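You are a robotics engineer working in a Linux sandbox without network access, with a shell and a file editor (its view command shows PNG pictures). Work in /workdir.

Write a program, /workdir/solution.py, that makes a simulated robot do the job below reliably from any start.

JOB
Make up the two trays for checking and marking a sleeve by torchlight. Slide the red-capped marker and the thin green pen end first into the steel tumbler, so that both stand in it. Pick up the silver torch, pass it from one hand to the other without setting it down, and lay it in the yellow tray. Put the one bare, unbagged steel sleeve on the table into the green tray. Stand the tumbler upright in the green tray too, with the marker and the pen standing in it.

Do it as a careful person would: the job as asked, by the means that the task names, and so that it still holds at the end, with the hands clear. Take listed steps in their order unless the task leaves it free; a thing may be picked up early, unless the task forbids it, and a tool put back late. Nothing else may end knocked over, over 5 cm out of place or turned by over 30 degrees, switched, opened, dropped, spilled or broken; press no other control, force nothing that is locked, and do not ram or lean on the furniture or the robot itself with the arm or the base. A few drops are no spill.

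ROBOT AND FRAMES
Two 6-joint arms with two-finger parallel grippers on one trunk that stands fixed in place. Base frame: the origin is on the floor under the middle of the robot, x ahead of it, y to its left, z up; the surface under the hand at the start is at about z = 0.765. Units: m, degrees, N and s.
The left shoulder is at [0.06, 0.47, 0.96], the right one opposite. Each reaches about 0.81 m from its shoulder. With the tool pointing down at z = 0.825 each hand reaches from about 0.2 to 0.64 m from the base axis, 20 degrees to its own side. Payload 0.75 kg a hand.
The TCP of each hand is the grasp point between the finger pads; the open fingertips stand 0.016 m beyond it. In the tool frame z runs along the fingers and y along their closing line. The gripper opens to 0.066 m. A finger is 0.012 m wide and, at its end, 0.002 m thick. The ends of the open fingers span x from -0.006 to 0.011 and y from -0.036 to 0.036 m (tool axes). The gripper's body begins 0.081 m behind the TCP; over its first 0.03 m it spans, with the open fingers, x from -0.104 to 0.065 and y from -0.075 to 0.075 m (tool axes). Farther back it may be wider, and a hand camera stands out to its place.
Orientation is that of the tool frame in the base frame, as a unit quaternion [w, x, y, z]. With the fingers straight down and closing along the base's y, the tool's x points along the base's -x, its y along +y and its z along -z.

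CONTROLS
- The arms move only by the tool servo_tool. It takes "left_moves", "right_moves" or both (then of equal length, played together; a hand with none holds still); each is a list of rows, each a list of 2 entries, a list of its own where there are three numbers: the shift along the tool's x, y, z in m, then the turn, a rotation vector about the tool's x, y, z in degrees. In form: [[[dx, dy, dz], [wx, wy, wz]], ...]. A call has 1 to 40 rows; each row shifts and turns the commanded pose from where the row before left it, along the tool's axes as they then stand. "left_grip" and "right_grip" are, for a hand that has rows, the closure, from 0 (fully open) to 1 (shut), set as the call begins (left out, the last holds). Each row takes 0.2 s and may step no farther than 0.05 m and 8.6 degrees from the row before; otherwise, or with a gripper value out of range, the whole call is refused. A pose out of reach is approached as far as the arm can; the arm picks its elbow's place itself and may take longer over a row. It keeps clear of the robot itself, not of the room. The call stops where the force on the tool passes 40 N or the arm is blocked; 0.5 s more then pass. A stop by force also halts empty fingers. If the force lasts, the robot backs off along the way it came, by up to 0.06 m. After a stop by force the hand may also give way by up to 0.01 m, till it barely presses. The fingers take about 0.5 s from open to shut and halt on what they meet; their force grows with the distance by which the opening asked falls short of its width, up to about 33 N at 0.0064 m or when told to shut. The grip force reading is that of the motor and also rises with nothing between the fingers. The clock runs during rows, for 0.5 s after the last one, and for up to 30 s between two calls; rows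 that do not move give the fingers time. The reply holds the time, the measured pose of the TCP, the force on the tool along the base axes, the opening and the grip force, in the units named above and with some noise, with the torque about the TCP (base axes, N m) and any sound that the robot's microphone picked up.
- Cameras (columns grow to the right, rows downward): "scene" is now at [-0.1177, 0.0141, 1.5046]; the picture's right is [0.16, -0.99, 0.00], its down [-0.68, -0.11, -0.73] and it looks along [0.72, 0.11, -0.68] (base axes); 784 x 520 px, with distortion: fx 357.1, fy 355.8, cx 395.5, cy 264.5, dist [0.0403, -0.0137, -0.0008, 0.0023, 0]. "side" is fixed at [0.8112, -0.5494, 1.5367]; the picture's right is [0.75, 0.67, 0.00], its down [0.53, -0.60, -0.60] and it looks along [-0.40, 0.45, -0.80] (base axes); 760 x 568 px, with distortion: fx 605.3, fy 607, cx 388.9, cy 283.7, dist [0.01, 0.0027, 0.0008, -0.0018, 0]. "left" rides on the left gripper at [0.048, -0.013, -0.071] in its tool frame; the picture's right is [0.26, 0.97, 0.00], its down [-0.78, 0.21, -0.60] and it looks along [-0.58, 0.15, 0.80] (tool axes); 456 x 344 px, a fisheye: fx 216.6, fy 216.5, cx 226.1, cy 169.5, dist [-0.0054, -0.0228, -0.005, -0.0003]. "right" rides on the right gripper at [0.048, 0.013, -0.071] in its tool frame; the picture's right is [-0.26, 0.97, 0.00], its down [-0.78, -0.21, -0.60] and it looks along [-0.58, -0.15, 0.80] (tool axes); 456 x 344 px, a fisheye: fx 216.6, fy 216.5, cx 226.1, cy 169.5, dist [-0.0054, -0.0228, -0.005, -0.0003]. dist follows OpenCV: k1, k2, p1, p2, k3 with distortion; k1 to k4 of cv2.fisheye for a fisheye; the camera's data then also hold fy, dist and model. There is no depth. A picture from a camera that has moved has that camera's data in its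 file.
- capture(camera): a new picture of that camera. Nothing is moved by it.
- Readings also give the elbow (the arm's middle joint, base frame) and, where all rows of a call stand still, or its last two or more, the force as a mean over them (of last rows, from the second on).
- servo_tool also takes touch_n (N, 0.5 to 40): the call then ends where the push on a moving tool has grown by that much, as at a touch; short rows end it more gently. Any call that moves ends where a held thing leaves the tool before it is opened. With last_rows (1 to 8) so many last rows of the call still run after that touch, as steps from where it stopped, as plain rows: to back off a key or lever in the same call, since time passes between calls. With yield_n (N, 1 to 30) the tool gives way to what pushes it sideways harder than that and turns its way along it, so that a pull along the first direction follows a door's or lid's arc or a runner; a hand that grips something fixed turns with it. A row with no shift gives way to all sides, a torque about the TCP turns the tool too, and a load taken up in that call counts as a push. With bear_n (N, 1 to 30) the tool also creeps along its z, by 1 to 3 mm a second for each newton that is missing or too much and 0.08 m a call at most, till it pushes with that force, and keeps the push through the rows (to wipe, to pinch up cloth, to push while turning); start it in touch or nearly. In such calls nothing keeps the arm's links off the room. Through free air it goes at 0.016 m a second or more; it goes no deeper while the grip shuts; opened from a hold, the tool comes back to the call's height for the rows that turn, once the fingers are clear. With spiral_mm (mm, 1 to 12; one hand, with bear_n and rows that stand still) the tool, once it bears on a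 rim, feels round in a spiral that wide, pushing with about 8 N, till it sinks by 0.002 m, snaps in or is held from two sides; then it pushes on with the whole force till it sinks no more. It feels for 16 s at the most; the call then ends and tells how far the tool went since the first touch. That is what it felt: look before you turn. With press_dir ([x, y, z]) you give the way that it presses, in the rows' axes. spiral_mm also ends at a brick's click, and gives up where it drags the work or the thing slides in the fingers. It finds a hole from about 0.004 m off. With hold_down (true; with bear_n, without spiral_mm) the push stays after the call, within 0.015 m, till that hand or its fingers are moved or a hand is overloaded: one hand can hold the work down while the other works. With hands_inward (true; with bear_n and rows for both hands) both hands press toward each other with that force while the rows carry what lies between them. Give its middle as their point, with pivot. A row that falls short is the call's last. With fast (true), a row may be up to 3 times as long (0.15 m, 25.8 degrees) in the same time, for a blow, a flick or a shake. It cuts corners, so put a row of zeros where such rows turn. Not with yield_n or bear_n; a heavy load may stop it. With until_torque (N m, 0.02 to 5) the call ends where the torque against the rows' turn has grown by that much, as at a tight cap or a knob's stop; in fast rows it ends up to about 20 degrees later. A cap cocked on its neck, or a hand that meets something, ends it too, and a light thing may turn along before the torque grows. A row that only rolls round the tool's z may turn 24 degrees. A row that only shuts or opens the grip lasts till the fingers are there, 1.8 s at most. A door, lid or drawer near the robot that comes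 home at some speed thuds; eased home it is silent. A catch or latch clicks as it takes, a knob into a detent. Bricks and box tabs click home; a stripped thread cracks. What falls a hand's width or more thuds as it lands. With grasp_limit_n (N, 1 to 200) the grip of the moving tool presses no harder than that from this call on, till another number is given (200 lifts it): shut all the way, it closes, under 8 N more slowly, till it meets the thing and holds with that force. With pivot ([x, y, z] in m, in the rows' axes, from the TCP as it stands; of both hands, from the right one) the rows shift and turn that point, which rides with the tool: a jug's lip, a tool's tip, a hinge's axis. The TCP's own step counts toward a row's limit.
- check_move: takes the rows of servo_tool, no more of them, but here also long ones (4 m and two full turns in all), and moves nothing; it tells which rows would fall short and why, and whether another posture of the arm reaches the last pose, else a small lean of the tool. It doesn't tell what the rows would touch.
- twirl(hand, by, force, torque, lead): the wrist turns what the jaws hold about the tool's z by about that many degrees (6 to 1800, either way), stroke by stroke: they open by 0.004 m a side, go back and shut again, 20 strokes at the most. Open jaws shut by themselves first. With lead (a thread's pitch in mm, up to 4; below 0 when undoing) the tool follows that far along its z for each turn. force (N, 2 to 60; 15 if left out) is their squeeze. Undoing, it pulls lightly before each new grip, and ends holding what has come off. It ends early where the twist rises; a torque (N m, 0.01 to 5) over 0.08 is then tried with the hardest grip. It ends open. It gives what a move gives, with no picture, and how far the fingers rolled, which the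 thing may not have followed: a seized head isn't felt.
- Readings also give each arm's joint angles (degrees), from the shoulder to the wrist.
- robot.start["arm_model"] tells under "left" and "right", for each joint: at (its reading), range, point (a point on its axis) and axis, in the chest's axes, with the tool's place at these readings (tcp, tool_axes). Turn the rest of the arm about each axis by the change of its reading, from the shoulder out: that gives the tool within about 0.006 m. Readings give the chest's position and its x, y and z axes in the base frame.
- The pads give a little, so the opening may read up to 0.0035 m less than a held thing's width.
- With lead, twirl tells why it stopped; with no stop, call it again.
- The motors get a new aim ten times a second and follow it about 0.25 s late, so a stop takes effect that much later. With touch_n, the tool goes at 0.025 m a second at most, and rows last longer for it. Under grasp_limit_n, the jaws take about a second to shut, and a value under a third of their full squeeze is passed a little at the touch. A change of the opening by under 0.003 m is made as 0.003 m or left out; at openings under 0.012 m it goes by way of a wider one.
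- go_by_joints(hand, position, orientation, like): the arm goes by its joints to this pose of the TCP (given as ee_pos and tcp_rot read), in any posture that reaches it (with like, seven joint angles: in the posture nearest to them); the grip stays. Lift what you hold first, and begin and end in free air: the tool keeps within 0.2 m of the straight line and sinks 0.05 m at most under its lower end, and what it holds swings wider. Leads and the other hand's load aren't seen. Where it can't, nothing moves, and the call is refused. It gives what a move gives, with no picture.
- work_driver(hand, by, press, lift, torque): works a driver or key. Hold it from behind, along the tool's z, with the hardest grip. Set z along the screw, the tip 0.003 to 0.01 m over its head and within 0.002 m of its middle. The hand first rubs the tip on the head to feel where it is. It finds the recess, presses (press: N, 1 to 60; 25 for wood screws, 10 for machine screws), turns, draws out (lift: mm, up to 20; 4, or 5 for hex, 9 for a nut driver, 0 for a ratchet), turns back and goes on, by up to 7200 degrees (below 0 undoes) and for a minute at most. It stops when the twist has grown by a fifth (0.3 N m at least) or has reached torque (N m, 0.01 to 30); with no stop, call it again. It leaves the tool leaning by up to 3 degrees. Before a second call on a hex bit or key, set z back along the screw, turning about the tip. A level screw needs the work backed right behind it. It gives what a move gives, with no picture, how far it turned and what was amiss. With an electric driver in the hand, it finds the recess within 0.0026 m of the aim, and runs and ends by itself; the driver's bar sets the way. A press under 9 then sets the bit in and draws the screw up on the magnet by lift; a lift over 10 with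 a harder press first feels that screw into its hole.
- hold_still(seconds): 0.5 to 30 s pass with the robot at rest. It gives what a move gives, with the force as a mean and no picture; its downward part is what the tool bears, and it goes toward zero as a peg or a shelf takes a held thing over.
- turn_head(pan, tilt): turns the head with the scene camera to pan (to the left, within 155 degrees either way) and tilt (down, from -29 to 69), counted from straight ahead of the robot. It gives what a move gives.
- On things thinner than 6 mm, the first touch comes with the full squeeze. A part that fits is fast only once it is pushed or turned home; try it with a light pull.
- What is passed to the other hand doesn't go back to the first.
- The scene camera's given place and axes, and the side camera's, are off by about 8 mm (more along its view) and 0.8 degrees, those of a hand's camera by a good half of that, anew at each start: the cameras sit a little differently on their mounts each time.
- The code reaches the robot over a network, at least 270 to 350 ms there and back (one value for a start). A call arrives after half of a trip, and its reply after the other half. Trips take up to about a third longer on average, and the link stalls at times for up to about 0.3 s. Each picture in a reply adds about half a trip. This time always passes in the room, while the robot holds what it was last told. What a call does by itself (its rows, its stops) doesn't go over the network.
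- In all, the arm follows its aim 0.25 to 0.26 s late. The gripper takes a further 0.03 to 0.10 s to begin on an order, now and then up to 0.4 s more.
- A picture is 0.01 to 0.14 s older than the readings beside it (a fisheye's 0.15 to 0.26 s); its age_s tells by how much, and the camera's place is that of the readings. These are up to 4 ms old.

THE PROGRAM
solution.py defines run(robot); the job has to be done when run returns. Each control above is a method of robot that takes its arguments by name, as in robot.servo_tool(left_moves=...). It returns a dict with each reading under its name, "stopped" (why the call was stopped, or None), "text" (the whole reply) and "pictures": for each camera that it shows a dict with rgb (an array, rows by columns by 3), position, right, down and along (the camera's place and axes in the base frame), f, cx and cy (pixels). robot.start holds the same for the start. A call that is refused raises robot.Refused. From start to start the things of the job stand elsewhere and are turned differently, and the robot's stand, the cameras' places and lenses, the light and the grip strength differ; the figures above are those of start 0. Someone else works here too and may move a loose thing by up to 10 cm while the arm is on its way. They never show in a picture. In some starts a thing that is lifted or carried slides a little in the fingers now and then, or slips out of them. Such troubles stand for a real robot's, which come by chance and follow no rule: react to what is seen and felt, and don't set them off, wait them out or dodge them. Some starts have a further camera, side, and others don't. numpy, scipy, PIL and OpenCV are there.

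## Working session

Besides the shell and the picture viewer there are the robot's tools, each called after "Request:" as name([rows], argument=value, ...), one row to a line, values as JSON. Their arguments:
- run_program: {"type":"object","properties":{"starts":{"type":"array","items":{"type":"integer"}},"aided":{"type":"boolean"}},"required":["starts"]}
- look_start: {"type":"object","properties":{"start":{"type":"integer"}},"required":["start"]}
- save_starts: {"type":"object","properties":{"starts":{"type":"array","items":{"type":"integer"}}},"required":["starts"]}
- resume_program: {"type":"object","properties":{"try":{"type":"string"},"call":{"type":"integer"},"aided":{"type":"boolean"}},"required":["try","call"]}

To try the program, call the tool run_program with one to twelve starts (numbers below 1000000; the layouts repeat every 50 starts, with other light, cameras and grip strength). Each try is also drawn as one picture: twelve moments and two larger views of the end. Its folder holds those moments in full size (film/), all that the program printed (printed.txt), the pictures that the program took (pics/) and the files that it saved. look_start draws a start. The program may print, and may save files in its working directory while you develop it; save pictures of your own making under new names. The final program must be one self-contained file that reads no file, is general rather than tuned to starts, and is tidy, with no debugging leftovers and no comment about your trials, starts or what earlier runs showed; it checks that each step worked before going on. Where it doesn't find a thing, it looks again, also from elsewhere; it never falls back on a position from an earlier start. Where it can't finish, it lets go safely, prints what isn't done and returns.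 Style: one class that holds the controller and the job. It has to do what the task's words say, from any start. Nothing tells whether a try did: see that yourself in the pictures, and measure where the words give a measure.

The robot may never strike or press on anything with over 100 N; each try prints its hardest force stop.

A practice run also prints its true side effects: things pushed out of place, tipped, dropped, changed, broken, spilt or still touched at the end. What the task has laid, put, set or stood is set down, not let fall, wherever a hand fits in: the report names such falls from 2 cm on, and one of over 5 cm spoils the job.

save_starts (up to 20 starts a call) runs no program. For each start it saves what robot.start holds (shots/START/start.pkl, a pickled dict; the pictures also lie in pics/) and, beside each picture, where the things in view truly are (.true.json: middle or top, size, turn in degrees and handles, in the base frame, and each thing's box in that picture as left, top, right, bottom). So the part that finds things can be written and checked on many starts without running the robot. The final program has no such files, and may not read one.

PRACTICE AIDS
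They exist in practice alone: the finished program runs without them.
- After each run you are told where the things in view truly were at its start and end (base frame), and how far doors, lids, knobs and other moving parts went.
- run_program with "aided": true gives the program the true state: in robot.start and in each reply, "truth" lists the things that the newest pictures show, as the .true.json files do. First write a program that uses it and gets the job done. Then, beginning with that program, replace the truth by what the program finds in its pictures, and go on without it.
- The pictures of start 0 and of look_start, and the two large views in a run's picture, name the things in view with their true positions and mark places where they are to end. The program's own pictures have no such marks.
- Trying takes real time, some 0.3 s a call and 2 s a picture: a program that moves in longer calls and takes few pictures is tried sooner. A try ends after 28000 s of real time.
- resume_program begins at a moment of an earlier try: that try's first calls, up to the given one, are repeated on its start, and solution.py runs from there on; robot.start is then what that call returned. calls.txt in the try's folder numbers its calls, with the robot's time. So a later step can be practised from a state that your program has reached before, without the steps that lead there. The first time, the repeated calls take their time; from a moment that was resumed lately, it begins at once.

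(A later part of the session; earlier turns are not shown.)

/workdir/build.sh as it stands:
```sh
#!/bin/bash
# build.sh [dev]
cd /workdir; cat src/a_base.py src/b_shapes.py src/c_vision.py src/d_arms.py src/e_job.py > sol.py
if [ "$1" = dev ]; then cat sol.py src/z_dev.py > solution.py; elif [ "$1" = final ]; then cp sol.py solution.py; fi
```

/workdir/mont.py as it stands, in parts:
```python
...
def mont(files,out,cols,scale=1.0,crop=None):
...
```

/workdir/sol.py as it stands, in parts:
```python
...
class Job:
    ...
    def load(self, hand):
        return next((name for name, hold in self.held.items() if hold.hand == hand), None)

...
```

```bash
cd /workdir && ./build.sh final && wc -l solution.py && awk 'length>120' solution.py | wc -l && python3 -m pyflakes solution.py 2>&1 | head; grep -n "open(\|truth\|pickle\|imwrite\|savez\|sleep" solution.py; cat src/b_shapes.py src/c_vision.py | grep -n '#\|"""' | cut -c1-150
```

```text
1805 solution.py
0
python3.13: No module named pyflakes
1:# ------------------------------------------------------------------ shapes
2:# Round things have their axis along their own z. Lying ones have their origin
3:# in the middle, standing ones under their foot. Tints name colour channels.
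14:    """Edge marks between two faces. A crease shows when either face does, any
15:    other edge only where it is the outline. The tint lies on the inner side."""
26:    """A circle: an 'end' or 'rim' of the body, a 'band' on it, or a 'bore' in it."""
42:    """Outline marks on both sides of a round body, between two (z, radius)."""
49:    """Points that show a tint (weight above zero) or do not (below), sharing the weight."""
54:    """Points in rows along a thing's axis."""
60:    """telling: spots that only serve to tell the thing from others. walls: rows of z, inner and outer
63:    sure: the agreements from which on it counts as seen, at its known place and in a search."""
98:    """The outline of an open finger as its hand's camera sees it, in the tool's frame."""
157:# Stretches of the pens, about 6 mm each: place on the axis, tint and weight (below zero if the tint has ended).
165:# The votes from which on a pen counts as seen in the tumbler.
170:    """A shape's edge marks as seen from eye (m, 3), all in the shape's frame:
171:    points, unit steps outward across the edge, visibility and tints."""
191:    """Poses of a shape that rests on a surface at that level."""
196:    """How far the points are from the walls of a thing at that pose; below zero inside them."""
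205:# ------------------------------------------------------------------ vision
212:    """Pixel places of points in the camera's frame; far outside if it cannot see them."""
232:    """Interpolated values at pixel places (m, n, 2); zero outside the picture."""
237:    """One where the picture is usable, else zero."""
247:    """A view: the picture with its tint channels and edge directions."""
272:    """Leave out the part of the view that the convex hull of these points covers."""
282:    """Edge directions and tints, spread by that many pixels."""
294:    """How well the view shows the shape at each pose (1 at best), and what share of it is in view.
295:    The score falls where that share is less than least."""
323:    """The shape's edge marks that show at that pose: points (shape's frame), ways across
324:    (base axes), tints, and the size of a pixel at each."""
332:    """How far each mark moves across its edge for each part of a twist of the pose."""
337:    """Look for each edge mark of the shape at that pose, up to reach pixels aside. Gives the
338:    marks that are found, the ways across, how far off they are seen, and their weights."""
357:    """The shape's pose in the view, near the expected one. spread: rows of twists, each of one
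358:    standard deviation. Also gives what the picture says of the twist from the expected pose."""
389:    """For each pose of a pen and each of its stripes: the point, the pixel, and the vote of the view,
390:    by the length that it sees. A stripe should show its tint more than both its sides do."""
409:    """Which of these points are in view and have the shape's cue near them."""
420:    """The best fits, the best first, among poses of a resting thing on a grid of that step."""
```

```bash
cd /workdir && cat > /tmp/unused.py <<'E'
import ast,re,collections
src=open('solution.py').read(); t=ast.parse(src)
names=collections.Counter(re.findall(r'[A-Za-z_][A-Za-z_0-9]*',src))
defs=set()
for n in ast.walk(t):
    if isinstance(n,(ast.FunctionDef,ast.ClassDef)): defs.add(n.name)
    if isinstance(n,ast.Name) and isinstance(n.ctx,ast.Store): defs.add(n.id)
    if isinstance(n,ast.Attribute) and isinstance(n.ctx,ast.Store): defs.add(n.attr)
    if isinstance(n,ast.arg): defs.add(n.arg)
    if isinstance(n,ast.alias): defs.add(n.asname or n.name)
print([d for d in defs if names[d]<2])
E
python3 /tmp/unused.py; cp solution.py final_v1.py
```

```text
['__init__']
```

Request:
run_program(starts=[40,41,42,43,44,45,46,47,48,49], aided=false)

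```text
start 40: the program ran to its end; ended at 440 s after 171 calls; force stops 0; side effects: none; picture: runs/041_start40/film.png
truly, at the start (base frame, m): marker pen middle [0.417, -0.123, 0.774], turned 24.0 degrees; tumbler top [0.573, -0.029, 0.769], turned 5.0 degrees; pen middle [0.319, -0.21, 0.77], turned -81.0 degrees; torch middle [0.362, 0.122, 0.787], turned 32.0 degrees; yellow sample tray top [0.57, -0.2, 0.767], turned 90.0 degrees; bare steel sleeve middle [0.45, -0.001, 0.782], turned -141.0 degrees; green bore-ok tray top [0.56, 0.22, 0.767], turned 90.0 degrees; steel tumbler middle [0.573, -0.029, 0.814], turned 5.0 degrees; yellow sample tray middle [0.57, -0.2, 0.782], turned 90.0 degrees; green bore-ok tray middle [0.56, 0.22, 0.782], turned 90.0 degrees; bagged steel sleeve middle [0.713, -0.189, 0.783], turned -172.0 degrees; bagged steel sleeve middle [0.713, -0.265, 0.783], turned 112.0 degrees; bagged steel sleeve middle [0.703, -0.345, 0.783], turned 34.0 degrees; bagged steel sleeve middle [0.74, -0.115, 0.783], turned -70.0 degrees
truly, at the end (base frame, m): marker pen middle [0.556, 0.285, 0.84], turned -38.0 degrees; tumbler top [0.56, 0.269, 0.773], turned 99.0 degrees; pen middle [0.561, 0.258, 0.836], turned 121.0 degrees; torch middle [0.574, -0.209, 0.785], turned 89.0 degrees; yellow sample tray top [0.57, -0.208, 0.767], turned 90.0 degrees; bare steel sleeve middle [0.566, 0.179, 0.786], turned -119.0 degrees; green bore-ok tray top [0.56, 0.22, 0.767], turned 90.0 degrees; steel tumbler middle [0.56, 0.269, 0.818], turned 99.0 degrees; green water bottle middle [0.5, -0.72, 0.891], turned 90.0 degrees
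Setback: the right hand closed to 0.012 m on the tumbler.
Done: both trays are made up.

start 41: the program ran to its end; ended at 483 s after 194 calls; force stops 0; side effects: none; picture: runs/041_start41/film.png
truly, at the start (base frame, m): marker pen middle [0.446, -0.205, 0.774], turned -170.0 degrees; tumbler top [0.527, 0.014, 0.769], turned 124.0 degrees; pen middle [0.388, -0.097, 0.77], turned -107.0 degrees; torch middle [0.422, 0.169, 0.787], turned -107.0 degrees; yellow sample tray top [0.594, -0.197, 0.767], turned -92.0 degrees; bare steel sleeve middle [0.468, -0.098, 0.782], turned 7.0 degrees; green bore-ok tray top [0.591, 0.224, 0.767], turned 86.0 degrees; steel tumbler middle [0.527, 0.014, 0.814], turned 124.0 degrees; yellow sample tray middle [0.594, -0.197, 0.782], turned -92.0 degrees; green bore-ok tray middle [0.591, 0.224, 0.782], turned 86.0 degrees
truly, at the end (base frame, m): marker pen middle [0.614, 0.279, 0.837], turned 74.0 degrees; tumbler top [0.607, 0.27, 0.773], turned 162.0 degrees; pen middle [0.6, 0.285, 0.838], turned 68.0 degrees; torch middle [0.6, -0.205, 0.787], turned 90.0 degrees; yellow sample tray top [0.59, -0.203, 0.767], turned -92.0 degrees; bare steel sleeve middle [0.588, 0.182, 0.786], turned 84.0 degrees; green bore-ok tray top [0.591, 0.224, 0.767], turned 86.0 degrees; steel tumbler middle [0.607, 0.27, 0.818], turned 162.0 degrees; lid middle [0.55, -0.72, 1.013], turned 90.0 degrees; green water bottle middle [0.55, -0.72, 0.891], turned 90.0 degrees
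Setback: the left hand closed to 0.000 m on the pen.
Done: both trays are made up.

start 42: the program ran to its end; ended at 401 s after 155 calls; force stops 0; side effects: none; picture: runs/041_start42/film.png
truly, at the start (base frame, m): marker pen middle [0.484, -0.212, 0.774], turned 87.0 degrees; tumbler top [0.518, -0.08, 0.769], turned 87.0 degrees; pen middle [0.331, -0.2, 0.77], turned -65.0 degrees; torch middle [0.377, 0.149, 0.787], turned -76.0 degrees; yellow sample tray top [0.57, -0.25, 0.767], turned 90.0 degrees; bare steel sleeve middle [0.365, -0.079, 0.782], turned 178.0 degrees; green bore-ok tray top [0.521, 0.074, 0.767], turned -85.0 degrees; steel tumbler middle [0.518, -0.08, 0.814], turned 87.0 degrees; green bore-ok tray middle [0.521, 0.074, 0.782], turned -85.0 degrees; yellow sample tray middle [0.57, -0.25, 0.782], turned 90.0 degrees; bagged steel sleeve middle [0.715, 0.21, 0.785], turned 130.0 degrees
truly, at the end (base frame, m): marker pen middle [0.538, 0.139, 0.841], turned -109.0 degrees; tumbler top [0.523, 0.126, 0.773], turned 172.0 degrees; pen middle [0.535, 0.125, 0.835], turned -161.0 degrees; torch middle [0.58, -0.256, 0.787], turned 94.0 degrees; yellow sample tray top [0.57, -0.253, 0.767], turned 90.0 degrees; bare steel sleeve middle [0.527, 0.031, 0.786], turned -138.0 degrees; green bore-ok tray top [0.521, 0.074, 0.767], turned -85.0 degrees; steel tumbler middle [0.523, 0.126, 0.818], turned 172.0 degrees; lid middle [0.5, -0.77, 1.013], turned 90.0 degrees; green water bottle middle [0.5, -0.77, 0.891], turned 90.0 degrees
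Done: both trays are made up.

start 43: the program ran to its end; ended at 418 s after 172 calls; force stops 0; side effects: none; picture: runs/041_start43/film.png
truly, at the start (base frame, m): marker pen middle [0.46, -0.092, 0.774], turned -94.0 degrees; tumbler top [0.539, 0.09, 0.769], turned -118.0 degrees; pen middle [0.349, -0.132, 0.77], turned 113.0 degrees; torch middle [0.387, 0.189, 0.787], turned 142.0 degrees; yellow sample tray top [0.57, -0.15, 0.767], turned 90.0 degrees; bare steel sleeve middle [0.379, 0.068, 0.782], turned 98.0 degrees; green bore-ok tray top [0.56, 0.27, 0.767], turned 90.0 degrees; steel tumbler middle [0.539, 0.09, 0.814], turned -118.0 degrees; green bore-ok tray middle [0.56, 0.27, 0.782], turned 90.0 degrees; yellow sample tray middle [0.57, -0.15, 0.782], turned 90.0 degrees
truly, at the end (base frame, m): marker pen middle [0.565, 0.209, 0.84], turned -33.0 degrees; tumbler top [0.561, 0.226, 0.773], turned -137.0 degrees; pen middle [0.57, 0.237, 0.836], turned 85.0 degrees; torch middle [0.573, -0.163, 0.787], turned 93.0 degrees; yellow sample tray top [0.566, -0.16, 0.767], turned 89.0 degrees; bare steel sleeve middle [0.561, 0.312, 0.786], turned 137.0 degrees; green bore-ok tray top [0.56, 0.27, 0.767], turned 90.0 degrees; steel tumbler middle [0.561, 0.226, 0.818], turned -137.0 degrees; lid middle [0.5, -0.67, 1.013], turned 90.0 degrees; green water bottle middle [0.5, -0.67, 0.891], turned 90.0 degrees
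Done: both trays are made up.

start 44: the program ran to its end; ended at 411 s after 156 calls; force stops 0; side effects: none; picture: runs/041_start44/film.png
truly, at the start (base frame, m): marker pen middle [0.444, -0.121, 0.774], turned 60.0 degrees; tumbler top [0.579, 0.041, 0.769], turned 164.0 degrees; pen middle [0.412, -0.266, 0.77], turned 158.0 degrees; torch middle [0.394, 0.166, 0.787], turned -47.0 degrees; yellow sample tray top [0.57, -0.2, 0.767], turned 90.0 degrees; bare steel sleeve middle [0.345, 0.001, 0.782], turned -71.0 degrees; green bore-ok tray top [0.551, 0.202, 0.767], turned 92.0 degrees; steel tumbler middle [0.579, 0.041, 0.814], turned 164.0 degrees; green bore-ok tray middle [0.551, 0.202, 0.782], turned 92.0 degrees; yellow sample tray middle [0.57, -0.2, 0.782], turned 90.0 degrees; bagged steel sleeve middle [0.715, 0.26, 0.785], turned 130.0 degrees; milky bag middle [0.716, 0.278, 0.767]; milky bag middle [0.719, 0.268, 0.766]; bagged steel sleeve middle [0.713, -0.189, 0.783], turned -172.0 degrees
truly, at the end (base frame, m): marker pen middle [0.563, 0.247, 0.838], turned -126.0 degrees; tumbler top [0.551, 0.239, 0.773], turned 117.0 degrees; pen middle [0.547, 0.227, 0.836], turned 106.0 degrees; torch middle [0.569, -0.212, 0.785], turned 90.0 degrees; yellow sample tray top [0.57, -0.211, 0.767], turned 90.0 degrees; bare steel sleeve middle [0.55, 0.163, 0.786], turned -82.0 degrees; green bore-ok tray top [0.551, 0.202, 0.767], turned 92.0 degrees; steel tumbler middle [0.551, 0.239, 0.818], turned 117.0 degrees; green water bottle middle [0.5, -0.72, 0.891], turned 90.0 degrees
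Done: both trays are made up.

start 45: the program ran to its end; ended at 485 s after 189 calls; force stops 0; side effects: none; picture: runs/041_start45/film.png
truly, at the start (base frame, m): marker pen middle [0.409, -0.112, 0.774], turned 89.0 degrees; tumbler top [0.636, 0.14, 0.769], turned -178.0 degrees; pen middle [0.374, -0.134, 0.77], turned 93.0 degrees; torch middle [0.375, 0.322, 0.787], turned -108.0 degrees; yellow sample tray top [0.57, -0.067, 0.767], turned -74.0 degrees; bare steel sleeve middle [0.383, 0.099, 0.782], turned -57.0 degrees; green bore-ok tray top [0.56, 0.32, 0.767], turned 90.0 degrees; steel tumbler middle [0.636, 0.14, 0.814], turned -178.0 degrees; green bore-ok tray middle [0.56, 0.32, 0.782], turned 90.0 degrees; yellow sample tray middle [0.57, -0.067, 0.782], turned -74.0 degrees
truly, at the end (base frame, m): marker pen middle [0.576, 0.286, 0.839], turned -19.0 degrees; tumbler top [0.561, 0.278, 0.773], turned 157.0 degrees; pen middle [0.55, 0.285, 0.835], turned 134.0 degrees; torch middle [0.592, -0.073, 0.785], turned 104.0 degrees; yellow sample tray top [0.57, -0.077, 0.767], turned -76.0 degrees; bare steel sleeve middle [0.563, 0.362, 0.786], turned 1.0 degrees; green bore-ok tray top [0.56, 0.32, 0.767], turned 90.0 degrees; steel tumbler middle [0.561, 0.278, 0.818], turned 157.0 degrees; lid middle [0.5, -0.62, 1.013], turned 90.0 degrees; green water bottle middle [0.5, -0.62, 0.891], turned 90.0 degrees; green bore-ok tray middle [0.56, 0.32, 0.782], turned 90.0 degrees
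Setback: the left hand finds no grasp of the pen.
Setback: the left hand closed to 0.013 m on the tumbler.
Done: both trays are made up.

start 46: the program ran to its end; ended at 440 s after 174 calls; force stops 0; side effects: none; picture: runs/041_start46/film.png
truly, at the start (base frame, m): marker pen middle [0.4, -0.026, 0.774], turned -82.0 degrees; tumbler top [0.652, 0.116, 0.769], turned -100.0 degrees; pen middle [0.357, -0.179, 0.77], turned 26.0 degrees; torch middle [0.354, 0.201, 0.787], turned 132.0 degrees; yellow sample tray top [0.562, -0.069, 0.767], turned -112.0 degrees; bare steel sleeve middle [0.512, 0.094, 0.782], turned -99.0 degrees; green bore-ok tray top [0.56, 0.32, 0.767], turned 90.0 degrees; steel tumbler middle [0.652, 0.116, 0.814], turned -100.0 degrees; green bore-ok tray middle [0.56, 0.32, 0.782], turned 90.0 degrees; yellow sample tray middle [0.562, -0.069, 0.782], turned -112.0 degrees; bagged steel sleeve middle [0.715, 0.36, 0.785], turned 130.0 degrees; milky bag middle [0.716, 0.378, 0.767]; milky bag middle [0.719, 0.368, 0.766]; bagged steel sleeve middle [0.714, -0.089, 0.783], turned -172.0 degrees; bagged steel sleeve middle [0.713, -0.165, 0.783], turned 112.0 degrees
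truly, at the end (base frame, m): marker pen middle [0.556, 0.262, 0.839], turned 81.0 degrees; tumbler top [0.561, 0.277, 0.773], turned -133.0 degrees; pen middle [0.549, 0.279, 0.836], turned 29.0 degrees; torch middle [0.564, -0.077, 0.787], turned 71.0 degrees; yellow sample tray top [0.559, -0.076, 0.767], turned -112.0 degrees; bare steel sleeve middle [0.561, 0.363, 0.786], turned -55.0 degrees; green bore-ok tray top [0.56, 0.32, 0.767], turned 90.0 degrees; steel tumbler middle [0.561, 0.277, 0.818], turned -133.0 degrees; lid middle [0.5, -0.62, 1.013], turned 90.0 degrees; green water bottle middle [0.5, -0.62, 0.891], turned 90.0 degrees; green bore-ok tray middle [0.56, 0.32, 0.782], turned 90.0 degrees
Done: both trays are made up.

start 47: the program ran to its end; ended at 397 s after 148 calls; force stops 0; side effects: none; picture: runs/041_start47/film.png
truly, at the start (base frame, m): marker pen middle [0.46, -0.174, 0.774], turned -96.0 degrees; tumbler top [0.543, -0.022, 0.769], turned 100.0 degrees; pen middle [0.416, -0.249, 0.77], turned -91.0 degrees; torch middle [0.361, 0.109, 0.787], turned 65.0 degrees; yellow sample tray top [0.57, -0.25, 0.767], turned 90.0 degrees; bare steel sleeve middle [0.359, -0.093, 0.782], turned -81.0 degrees; green bore-ok tray top [0.521, 0.137, 0.767], turned -89.0 degrees; steel tumbler middle [0.543, -0.022, 0.814], turned 100.0 degrees; yellow sample tray middle [0.57, -0.25, 0.782], turned 90.0 degrees; green bore-ok tray middle [0.521, 0.137, 0.782], turned -89.0 degrees; bagged steel sleeve middle [0.713, -0.239, 0.783], turned -172.0 degrees; bagged steel sleeve middle [0.713, -0.315, 0.783], turned 112.0 degrees; bagged steel sleeve middle [0.74, -0.165, 0.783], turned -70.0 degrees
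truly, at the end (base frame, m): marker pen middle [0.544, 0.179, 0.841], turned -11.0 degrees; tumbler top [0.525, 0.178, 0.773], turned -164.0 degrees; pen middle [0.53, 0.17, 0.835], turned 118.0 degrees; torch middle [0.576, -0.258, 0.787], turned 92.0 degrees; yellow sample tray top [0.566, -0.256, 0.767], turned 90.0 degrees; bare steel sleeve middle [0.526, 0.094, 0.786], turned -41.0 degrees; green bore-ok tray top [0.521, 0.137, 0.767], turned -89.0 degrees; steel tumbler middle [0.525, 0.178, 0.818], turned -164.0 degrees; lid middle [0.5, -0.77, 1.013], turned 90.0 degrees; green water bottle middle [0.5, -0.77, 0.891], turned 90.0 degrees
Done: both trays are made up.

start 48: the program ran to its end; ended at 448 s after 183 calls; force stops 0; side effects: none; picture: runs/041_start48/film.png
truly, at the start (base frame, m): marker pen middle [0.457, -0.205, 0.774], turned 97.0 degrees; tumbler top [0.535, 0.026, 0.769], turned -144.0 degrees; pen middle [0.378, -0.121, 0.77], turned -75.0 degrees; torch middle [0.445, 0.18, 0.787], turned 179.0 degrees; yellow sample tray top [0.562, -0.162, 0.767], turned 91.0 degrees; bare steel sleeve middle [0.418, 0.084, 0.782], turned 79.0 degrees; green bore-ok tray top [0.56, 0.289, 0.767], turned -9.0 degrees; steel tumbler middle [0.535, 0.026, 0.814], turned -144.0 degrees; yellow sample tray middle [0.562, -0.162, 0.782], turned 91.0 degrees; green bore-ok tray middle [0.56, 0.289, 0.782], turned -9.0 degrees
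truly, at the end (base frame, m): marker pen middle [0.509, 0.279, 0.84], turned -149.0 degrees; tumbler top [0.519, 0.293, 0.773], turned -162.0 degrees; pen middle [0.538, 0.307, 0.843], turned -152.0 degrees; torch middle [0.572, -0.17, 0.785], turned 94.0 degrees; yellow sample tray top [0.562, -0.168, 0.767], turned 91.0 degrees; bare steel sleeve middle [0.608, 0.281, 0.786], turned 46.0 degrees; green bore-ok tray top [0.56, 0.289, 0.767], turned -9.0 degrees; steel tumbler middle [0.519, 0.293, 0.818], turned -162.0 degrees; lid middle [0.55, -0.67, 1.013], turned 90.0 degrees; green water bottle middle [0.55, -0.67, 0.891], turned 90.0 degrees; green bore-ok tray middle [0.56, 0.289, 0.782], turned -9.0 degrees
Setback: the left hand closed to 0.000 m on the pen.
Done: both trays are made up.

start 49: the program ran to its end; ended at 506 s after 198 calls; force stops 0; side effects: none; picture: runs/041_start49/film.png
truly, at the start (base frame, m): marker pen middle [0.428, -0.225, 0.774], turned 72.0 degrees; tumbler top [0.557, 0.063, 0.769], turned 0.0 degrees; pen middle [0.334, -0.144, 0.77], turned 93.0 degrees; torch middle [0.378, 0.119, 0.787], turned 174.0 degrees; yellow sample tray top [0.561, -0.225, 0.767], turned -83.0 degrees; bare steel sleeve middle [0.46, 0.002, 0.782], turned 104.0 degrees; green bore-ok tray top [0.554, 0.239, 0.767], turned -94.0 degrees; steel tumbler middle [0.557, 0.063, 0.814], turned 0.0 degrees; green bore-ok tray middle [0.554, 0.239, 0.782], turned -94.0 degrees; yellow sample tray middle [0.561, -0.225, 0.782], turned -83.0 degrees; bagged steel sleeve middle [0.715, 0.26, 0.785], turned 130.0 degrees; milky bag middle [0.716, 0.278, 0.767]; milky bag middle [0.719, 0.268, 0.766]
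truly, at the end (base frame, m): marker pen middle [0.541, 0.183, 0.84], turned 178.0 degrees; tumbler top [0.554, 0.196, 0.773], turned 25.0 degrees; pen middle [0.542, 0.199, 0.836], turned -173.0 degrees; torch middle [0.571, -0.23, 0.787], turned 99.0 degrees; yellow sample tray top [0.56, -0.229, 0.767], turned -84.0 degrees; bare steel sleeve middle [0.555, 0.279, 0.786], turned -175.0 degrees; green bore-ok tray top [0.554, 0.239, 0.767], turned -94.0 degrees; steel tumbler middle [0.554, 0.196, 0.818], turned 25.0 degrees; green water bottle middle [0.5, -0.72, 0.891], turned 90.0 degrees
Setback: the left hand closed to 0.010 m on the tumbler.
Done: both trays are made up.
```

View /workdir/runs/041_start40/film.png

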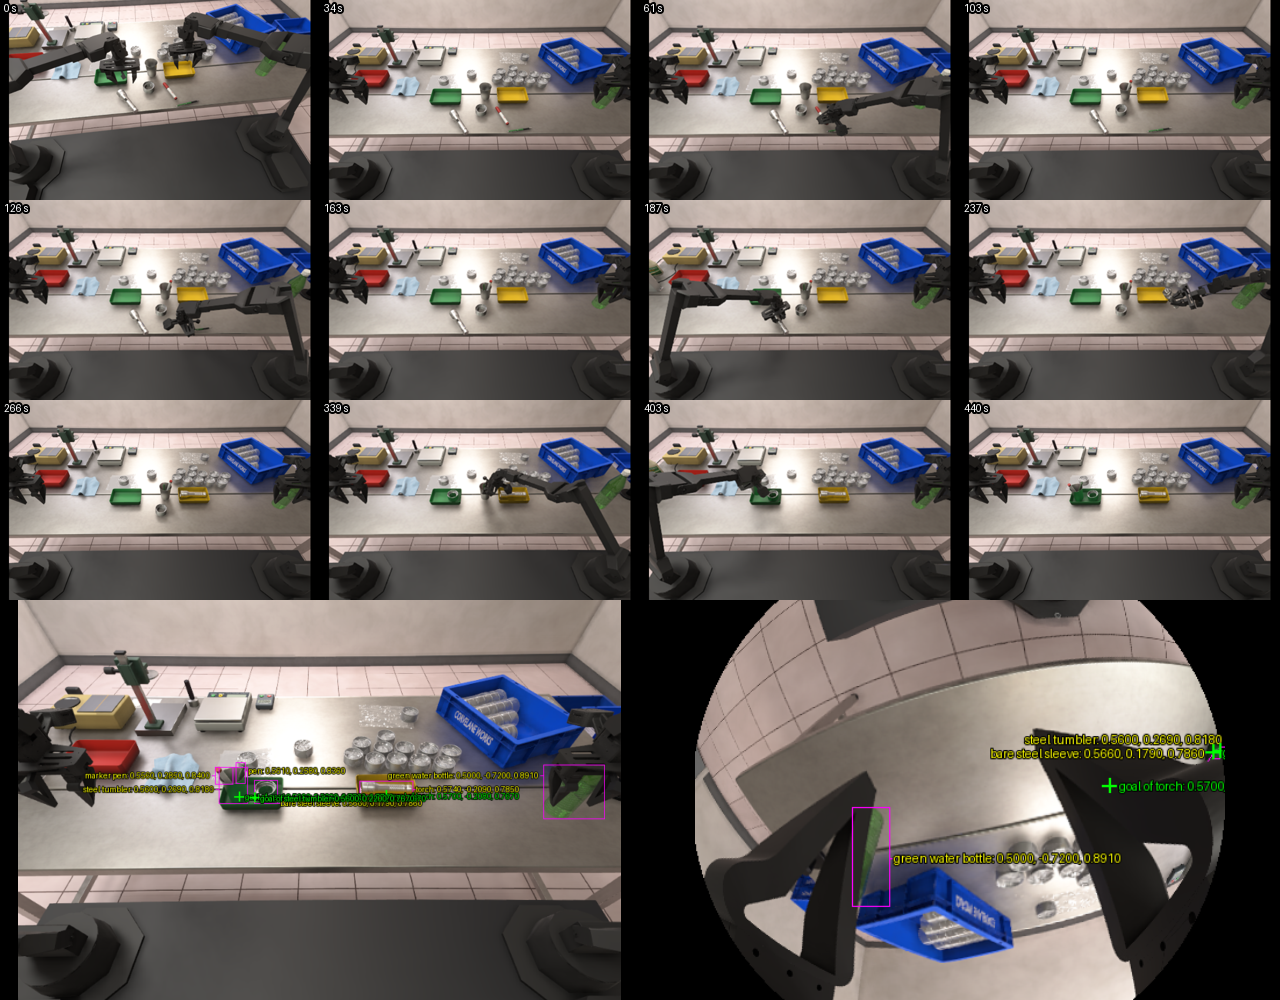

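```bash
cd /workdir && ls runs/041_start40 runs/041_start40/film && python3 -c "
from PIL import Image
print(Image.open('runs/041_start40/film.png').size)" && ls runs/041_start40/pics | tail -12 && head -5 runs/041_start40/calls.txt && cat mont.py
```

```text
runs/041_start40:
calls.txt
film
film.png
pics
printed.txt
solution.py

runs/041_start40/film:
00_0s.png
01_34s.png
02_61s.png
03_103s.png
04_126s.png
05_163s.png
06_187s.png
07_237s.png
08_266s.png
09_339s.png
10_403s.png
11_440s.png
(1280, 1000)
190_left.json
190_left.png
192_left.json
192_left.png
194_left.json
194_left.png
198_left.json
198_left.png
204_scene.json
204_scene.png
205_scene.json
205_scene.png
1 5.3 s servo_tool
2 9.5 s servo_tool
3 10.9 s turn_head
4 11.2 s capture
5 33.8 s capture
import sys,cv2,numpy as np
def mont(files,out,cols,scale=1.0,crop=None):
    ims=[]
    for f in files:
        im=cv2.imread(f) if isinstance(f,str) else f
        if crop: im=im[crop[1]:crop[3],crop[0]:crop[2]]
        im=cv2.resize(im,None,fx=scale,fy=scale,interpolation=cv2.INTER_AREA if scale<1 else cv2.INTER_CUBIC)
        if isinstance(f,str): cv2.putText(im,'/'.join(f.split('/')[-3:]).replace('pics/',''),(3,12),0,0.4,(0,255,255),1)
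        ims.append(im)
    h=max(i.shape[0] for i in ims); w=max(i.shape[1] for i in ims)
    rows=(len(ims)+cols-1)//cols
    M=np.zeros((rows*h,cols*w,3),np.uint8)
    for k,i in enumerate(ims): M[k//cols*h:k//cols*h+i.shape[0],k%cols*w:k%cols*w+i.shape[1]]=i
    cv2.imwrite(out,M)
if __name__=='__main__':
    mont(sys.argv[4:],sys.argv[1],int(sys.argv[2]),float(sys.argv[3]))
```

```bash
cd /workdir && cat > chk.py <<'E'
import glob,json,cv2,numpy as np,sys
from mont import mont
ends,hand=[],[]
for s in range(40,50):
    d=f'runs/041_start{s}/pics/'
    fs=sorted(f for f in glob.glob(d+'*.png') if '/000_' not in f)
    cams=[f.split('_')[-1][:-4] for f in fs]
    last=[f for f,c in zip(fs,cams) if c=='scene'][-1]
    im=cv2.imread(last)[205:305,225:545]
    im=cv2.resize(im,None,fx=2.4,fy=2.4,interpolation=cv2.INTER_CUBIC)
    cv2.putText(im,str(s),(4,22),0,0.8,(0,0,255),2); ends.append(im)
    k=[i for i in range(1,len(fs)) if {cams[i-1],cams[i]}=={'left','right'}]
    print(s,[(fs[i-1][-14:],fs[i][-14:]) for i in k], ''.join(c[0] for c in cams))
    i=k[0]
    for j in (i,i+1):
        im=cv2.imread(fs[j]); im=cv2.resize(im,None,fx=0.8,fy=0.8,interpolation=cv2.INTER_AREA)
        z=json.load(open(fs[j][:-3]+'json'))['position'][2]
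        cv2.putText(im,f'{s} {fs[j].split("/")[-1]}',(4,16),0,0.55,(0,255,255),2); hand.append(im)
mont(ends,'v/a.png',2); mont(hand,'v/b.png',4)
E
python3 chk.py
python3 - <<'E'
import numpy as np
# marker, pen, tumbler, torch, yellow(x,y,yaw), sleeve, green(x,y,yaw), torch yaw
D={40:((.556,.285,.84),(.561,.258,.836),(.56,.269),(.574,-.209,89),(.57,-.208,90),(.566,.179),(.56,.22,90)),
41:((.614,.279,.837),(.6,.285,.838),(.607,.27),(.6,-.205,90),(.59,-.203,-92),(.588,.182),(.591,.224,86)),
42:((.538,.139,.841),(.535,.125,.835),(.523,.126),(.58,-.256,94),(.57,-.253,90),(.527,.031),(.521,.074,-85)),
43:((.565,.209,.84),(.57,.237,.836),(.561,.226),(.573,-.163,93),(.566,-.16,89),(.561,.312),(.56,.27,90)),
44:((.563,.247,.838),(.547,.227,.836),(.551,.239),(.569,-.212,90),(.57,-.211,90),(.55,.163),(.551,.202,92)),
45:((.576,.286,.839),(.55,.285,.835),(.561,.278),(.592,-.073,104),(.57,-.077,-76),(.563,.362),(.56,.32,90)),
46:((.556,.262,.839),(.549,.279,.836),(.561,.277),(.564,-.077,71),(.559,-.076,-112),(.561,.363),(.56,.32,90)),
47:((.544,.179,.841),(.53,.17,.835),(.525,.178),(.576,-.258,92),(.566,-.256,90),(.526,.094),(.521,.137,-89)),
48:((.509,.279,.84),(.538,.307,.843),(.519,.293),(.572,-.17,94),(.562,-.168,91),(.608,.281),(.56,.289,-9)),
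49:((.541,.183,.84),(.542,.199,.836),(.554,.196),(.571,-.23,99),(.56,-.229,-84),(.555,.279),(.554,.239,-94))}
def loc(p,t):
    a=np.radians(t[2]); d=np.subtract(p[:2],t[:2]); return (1000*np.array([d@[np.cos(a),np.sin(a)],d@[-np.sin(a),np.cos(a)]])).round().tolist()
for s,(m,p,t,to,y,sl,g) in D.items():
    print(s,'marker/pen off tumbler axis mm',round(1000*np.hypot(*np.subtract(m[:2],t))),round(1000*np.hypot(*np.subtract(p[:2],t))),'tumbler in green',loc(t,g),'sleeve',loc(sl,g),'torch in yellow',loc(to,y))
E
```

```text
40 [('s/093_left.png', '/097_right.png')] ssrrrrrrssrrrrrrsslllllrrrrssllllllssrrslllllllllss
41 [('s/114_left.png', '/116_right.png')] ssrrrrrrssllsrrrrrrslslllllrrrrssrrrrsllllllsslllllllssl
42 [('s/097_left.png', '/099_right.png')] ssrrrrrrrssrrrrrrsslllllrrrrssllllllsslllllllss
43 [('s/113_left.png', '/115_right.png')] ssrrrrrrssrrrrsllllllsslllllrrrrssllllllsslllllllllss
44 [('s/095_left.png', '/099_right.png')] ssrrrrrrssrrrrrrslslllllrrrrssllllllllsslllllllss
45 [('s/124_left.png', '/126_right.png')] ssllllllssllsrrrrsllllllslslllllrrrrssllllllssllslllllllss
46 [('s/117_left.png', '/119_right.png')] ssllllllssrrrrsllllllslslllllrrrrssllllllsslllllllssl
47 [('s/094_left.png', '/097_right.png')] ssrrrrrrrssrrrrrrsrslllllrrrrssllllllsslllllllss
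48 [('s/130_left.png', '/132_right.png')] ssrrrrrrssllsrrrrsllllllsslllllrrrrsslllllllsslllllllss
49 [('s/090_left.png', '/093_right.png'), ('s/217_left.png', '/220_right.png')] ssrrrrrrssllllllsslllllrrrrssllllllssllslllllllllssllssslllrrrsll
40 marker/pen off tumbler axis mm 16 11 tumbler in green [49.0, 0.0] sleeve [-41.0, -6.0] torch in yellow [-1.0, -4.0]
41 marker/pen off tumbler axis mm 11 17 tumbler in green [47.0, -13.0] sleeve [-42.0, 0.0] torch in yellow [2.0, 10.0]
42 marker/pen off tumbler axis mm 20 12 tumbler in green [-52.0, 7.0] sleeve [43.0, 2.0] torch in yellow [-3.0, -10.0]
43 marker/pen off tumbler axis mm 17 14 tumbler in green [-44.0, -1.0] sleeve [42.0, -1.0] torch in yellow [-3.0, -7.0]
44 marker/pen off tumbler axis mm 14 13 tumbler in green [37.0, -1.0] sleeve [-39.0, 2.0] torch in yellow [-1.0, 1.0]
45 marker/pen off tumbler axis mm 17 13 tumbler in green [-42.0, -1.0] sleeve [42.0, -3.0] torch in yellow [1.0, 22.0]
46 marker/pen off tumbler axis mm 16 12 tumbler in green [-43.0, -1.0] sleeve [43.0, -1.0] torch in yellow [-1.0, 5.0]
47 marker/pen off tumbler axis mm 19 9 tumbler in green [-41.0, 5.0] sleeve [43.0, 4.0] torch in yellow [-2.0, -10.0]
48 marker/pen off tumbler axis mm 17 24 tumbler in green [-41.0, -2.0] sleeve [49.0, -0.0] torch in yellow [-2.0, -10.0]
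49 marker/pen off tumbler axis mm 18 12 tumbler in green [43.0, 3.0] sleeve [-40.0, -2.0] torch in yellow [2.0, 11.0]
```

View /workdir/v/a.png

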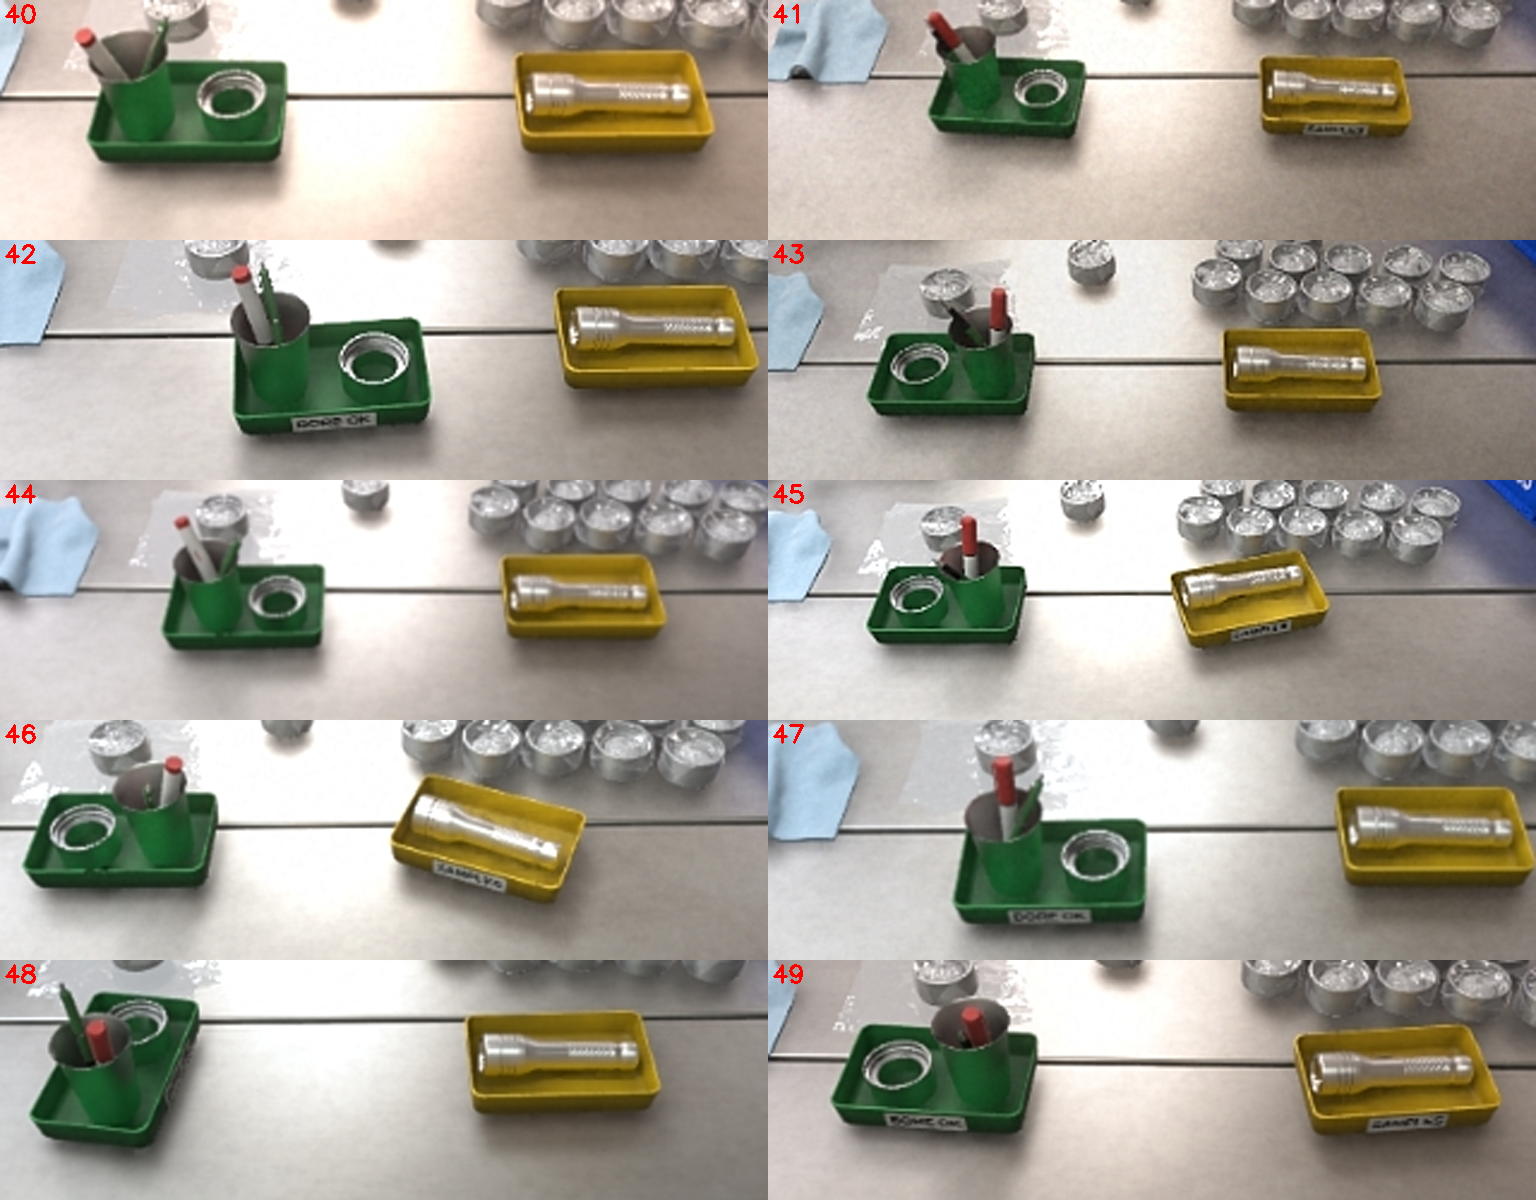

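View /workdir/v/b.png

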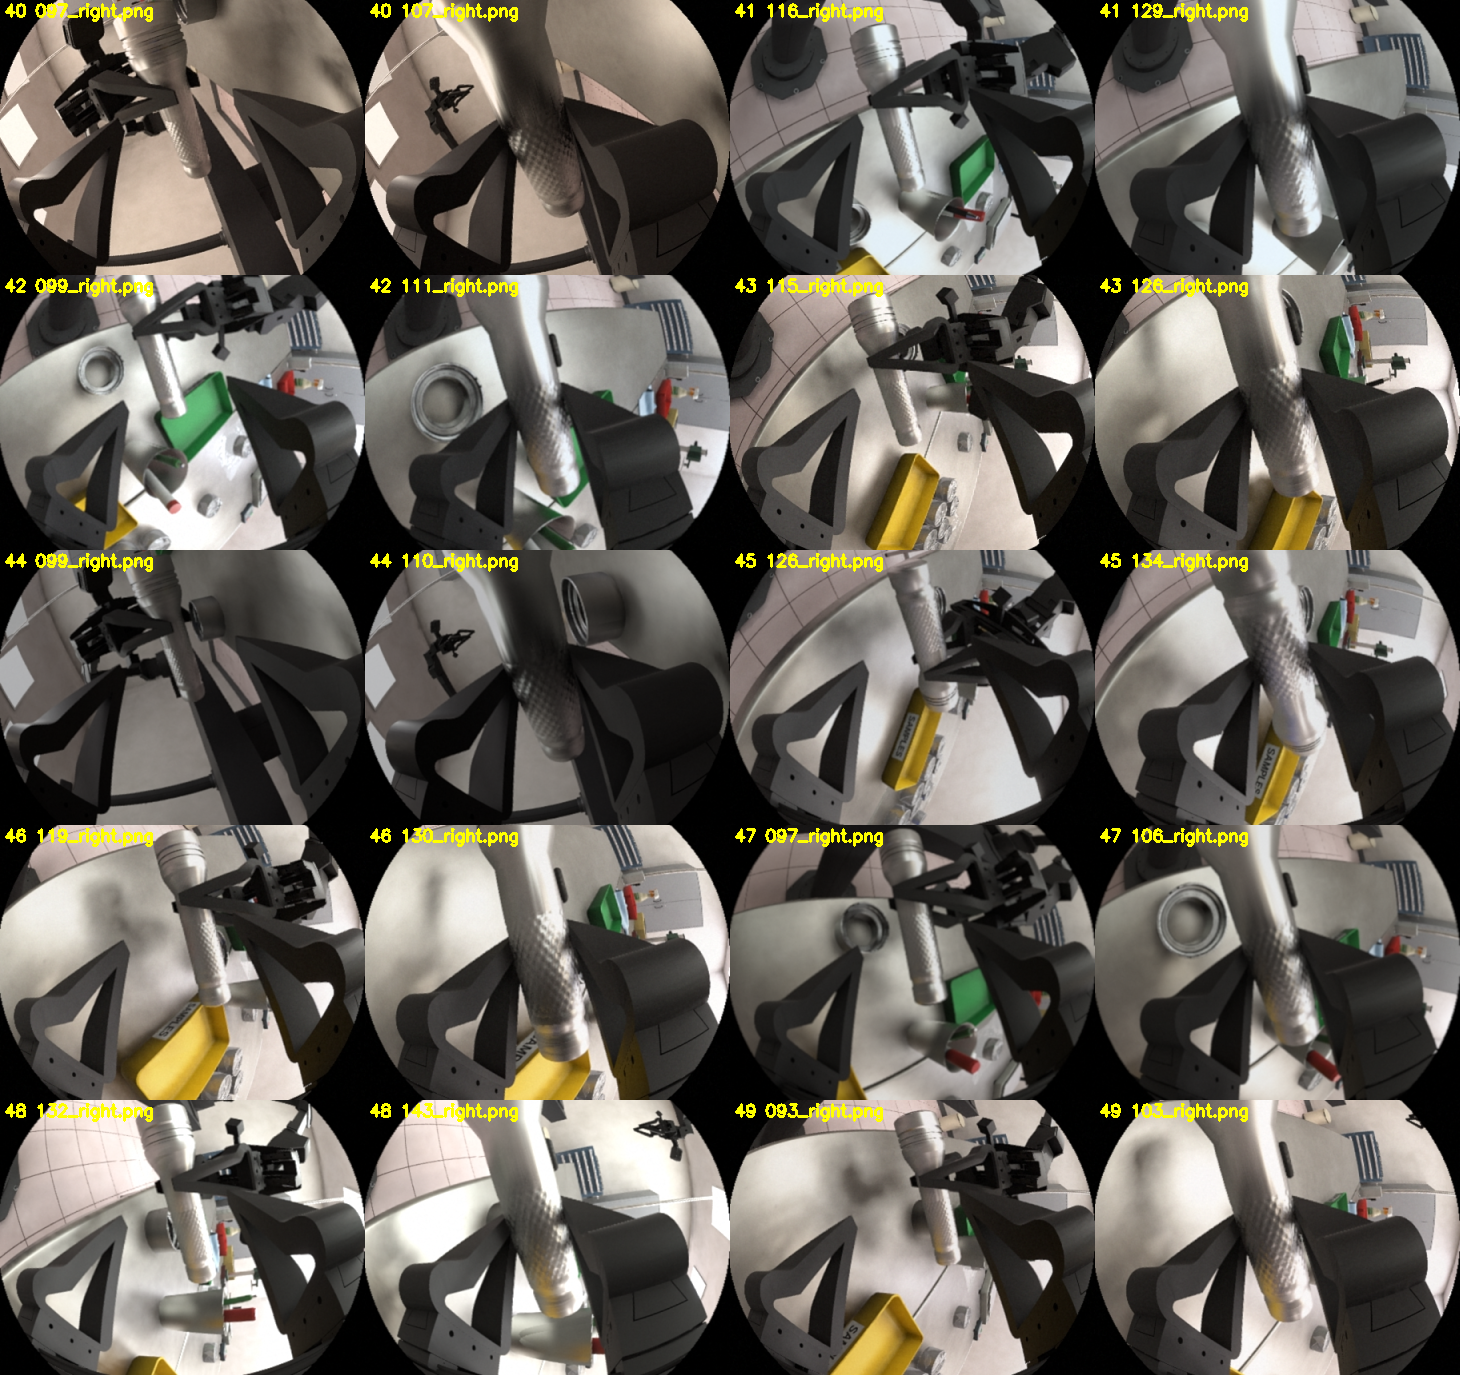

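```bash
cd /workdir && python3 - <<'E'
import glob,cv2,json
from mont import mont
ims=[]
for s in (41,48):
    fs=sorted(f for f in glob.glob(f'runs/041_start{s}/pics/*.png') if '/000_' not in f)
    for f in fs[9:13]:
        im=cv2.imread(f); print(f,[round(v,3) for v in json.load(open(f[:-3]+'json'))['position']])
        if 'scene' in f: im=cv2.resize(im[220:335,320:472],None,fx=3,fy=3,interpolation=cv2.INTER_CUBIC)
        cv2.putText(im,f'{s} {f.split("/")[-1]}',(4,16),0,0.55,(0,255,255),2); ims.append(im)
mont(ims,'v/a.png',4)
E
```

```text
runs/041_start41/pics/042_scene.png [-0.121, 0.0, 1.497]
runs/041_start41/pics/045_left.png [0.405, -0.043, 0.987]
runs/041_start41/pics/047_left.png [0.39, -0.074, 0.912]
runs/041_start41/pics/061_scene.png [-0.121, 0.0, 1.497]
runs/041_start48/pics/039_scene.png [-0.121, -0.0, 1.497]
runs/041_start48/pics/042_left.png [0.406, -0.007, 0.995]
runs/041_start48/pics/044_left.png [0.405, -0.055, 0.961]
runs/041_start48/pics/059_scene.png [-0.121, -0.0, 1.497]
```

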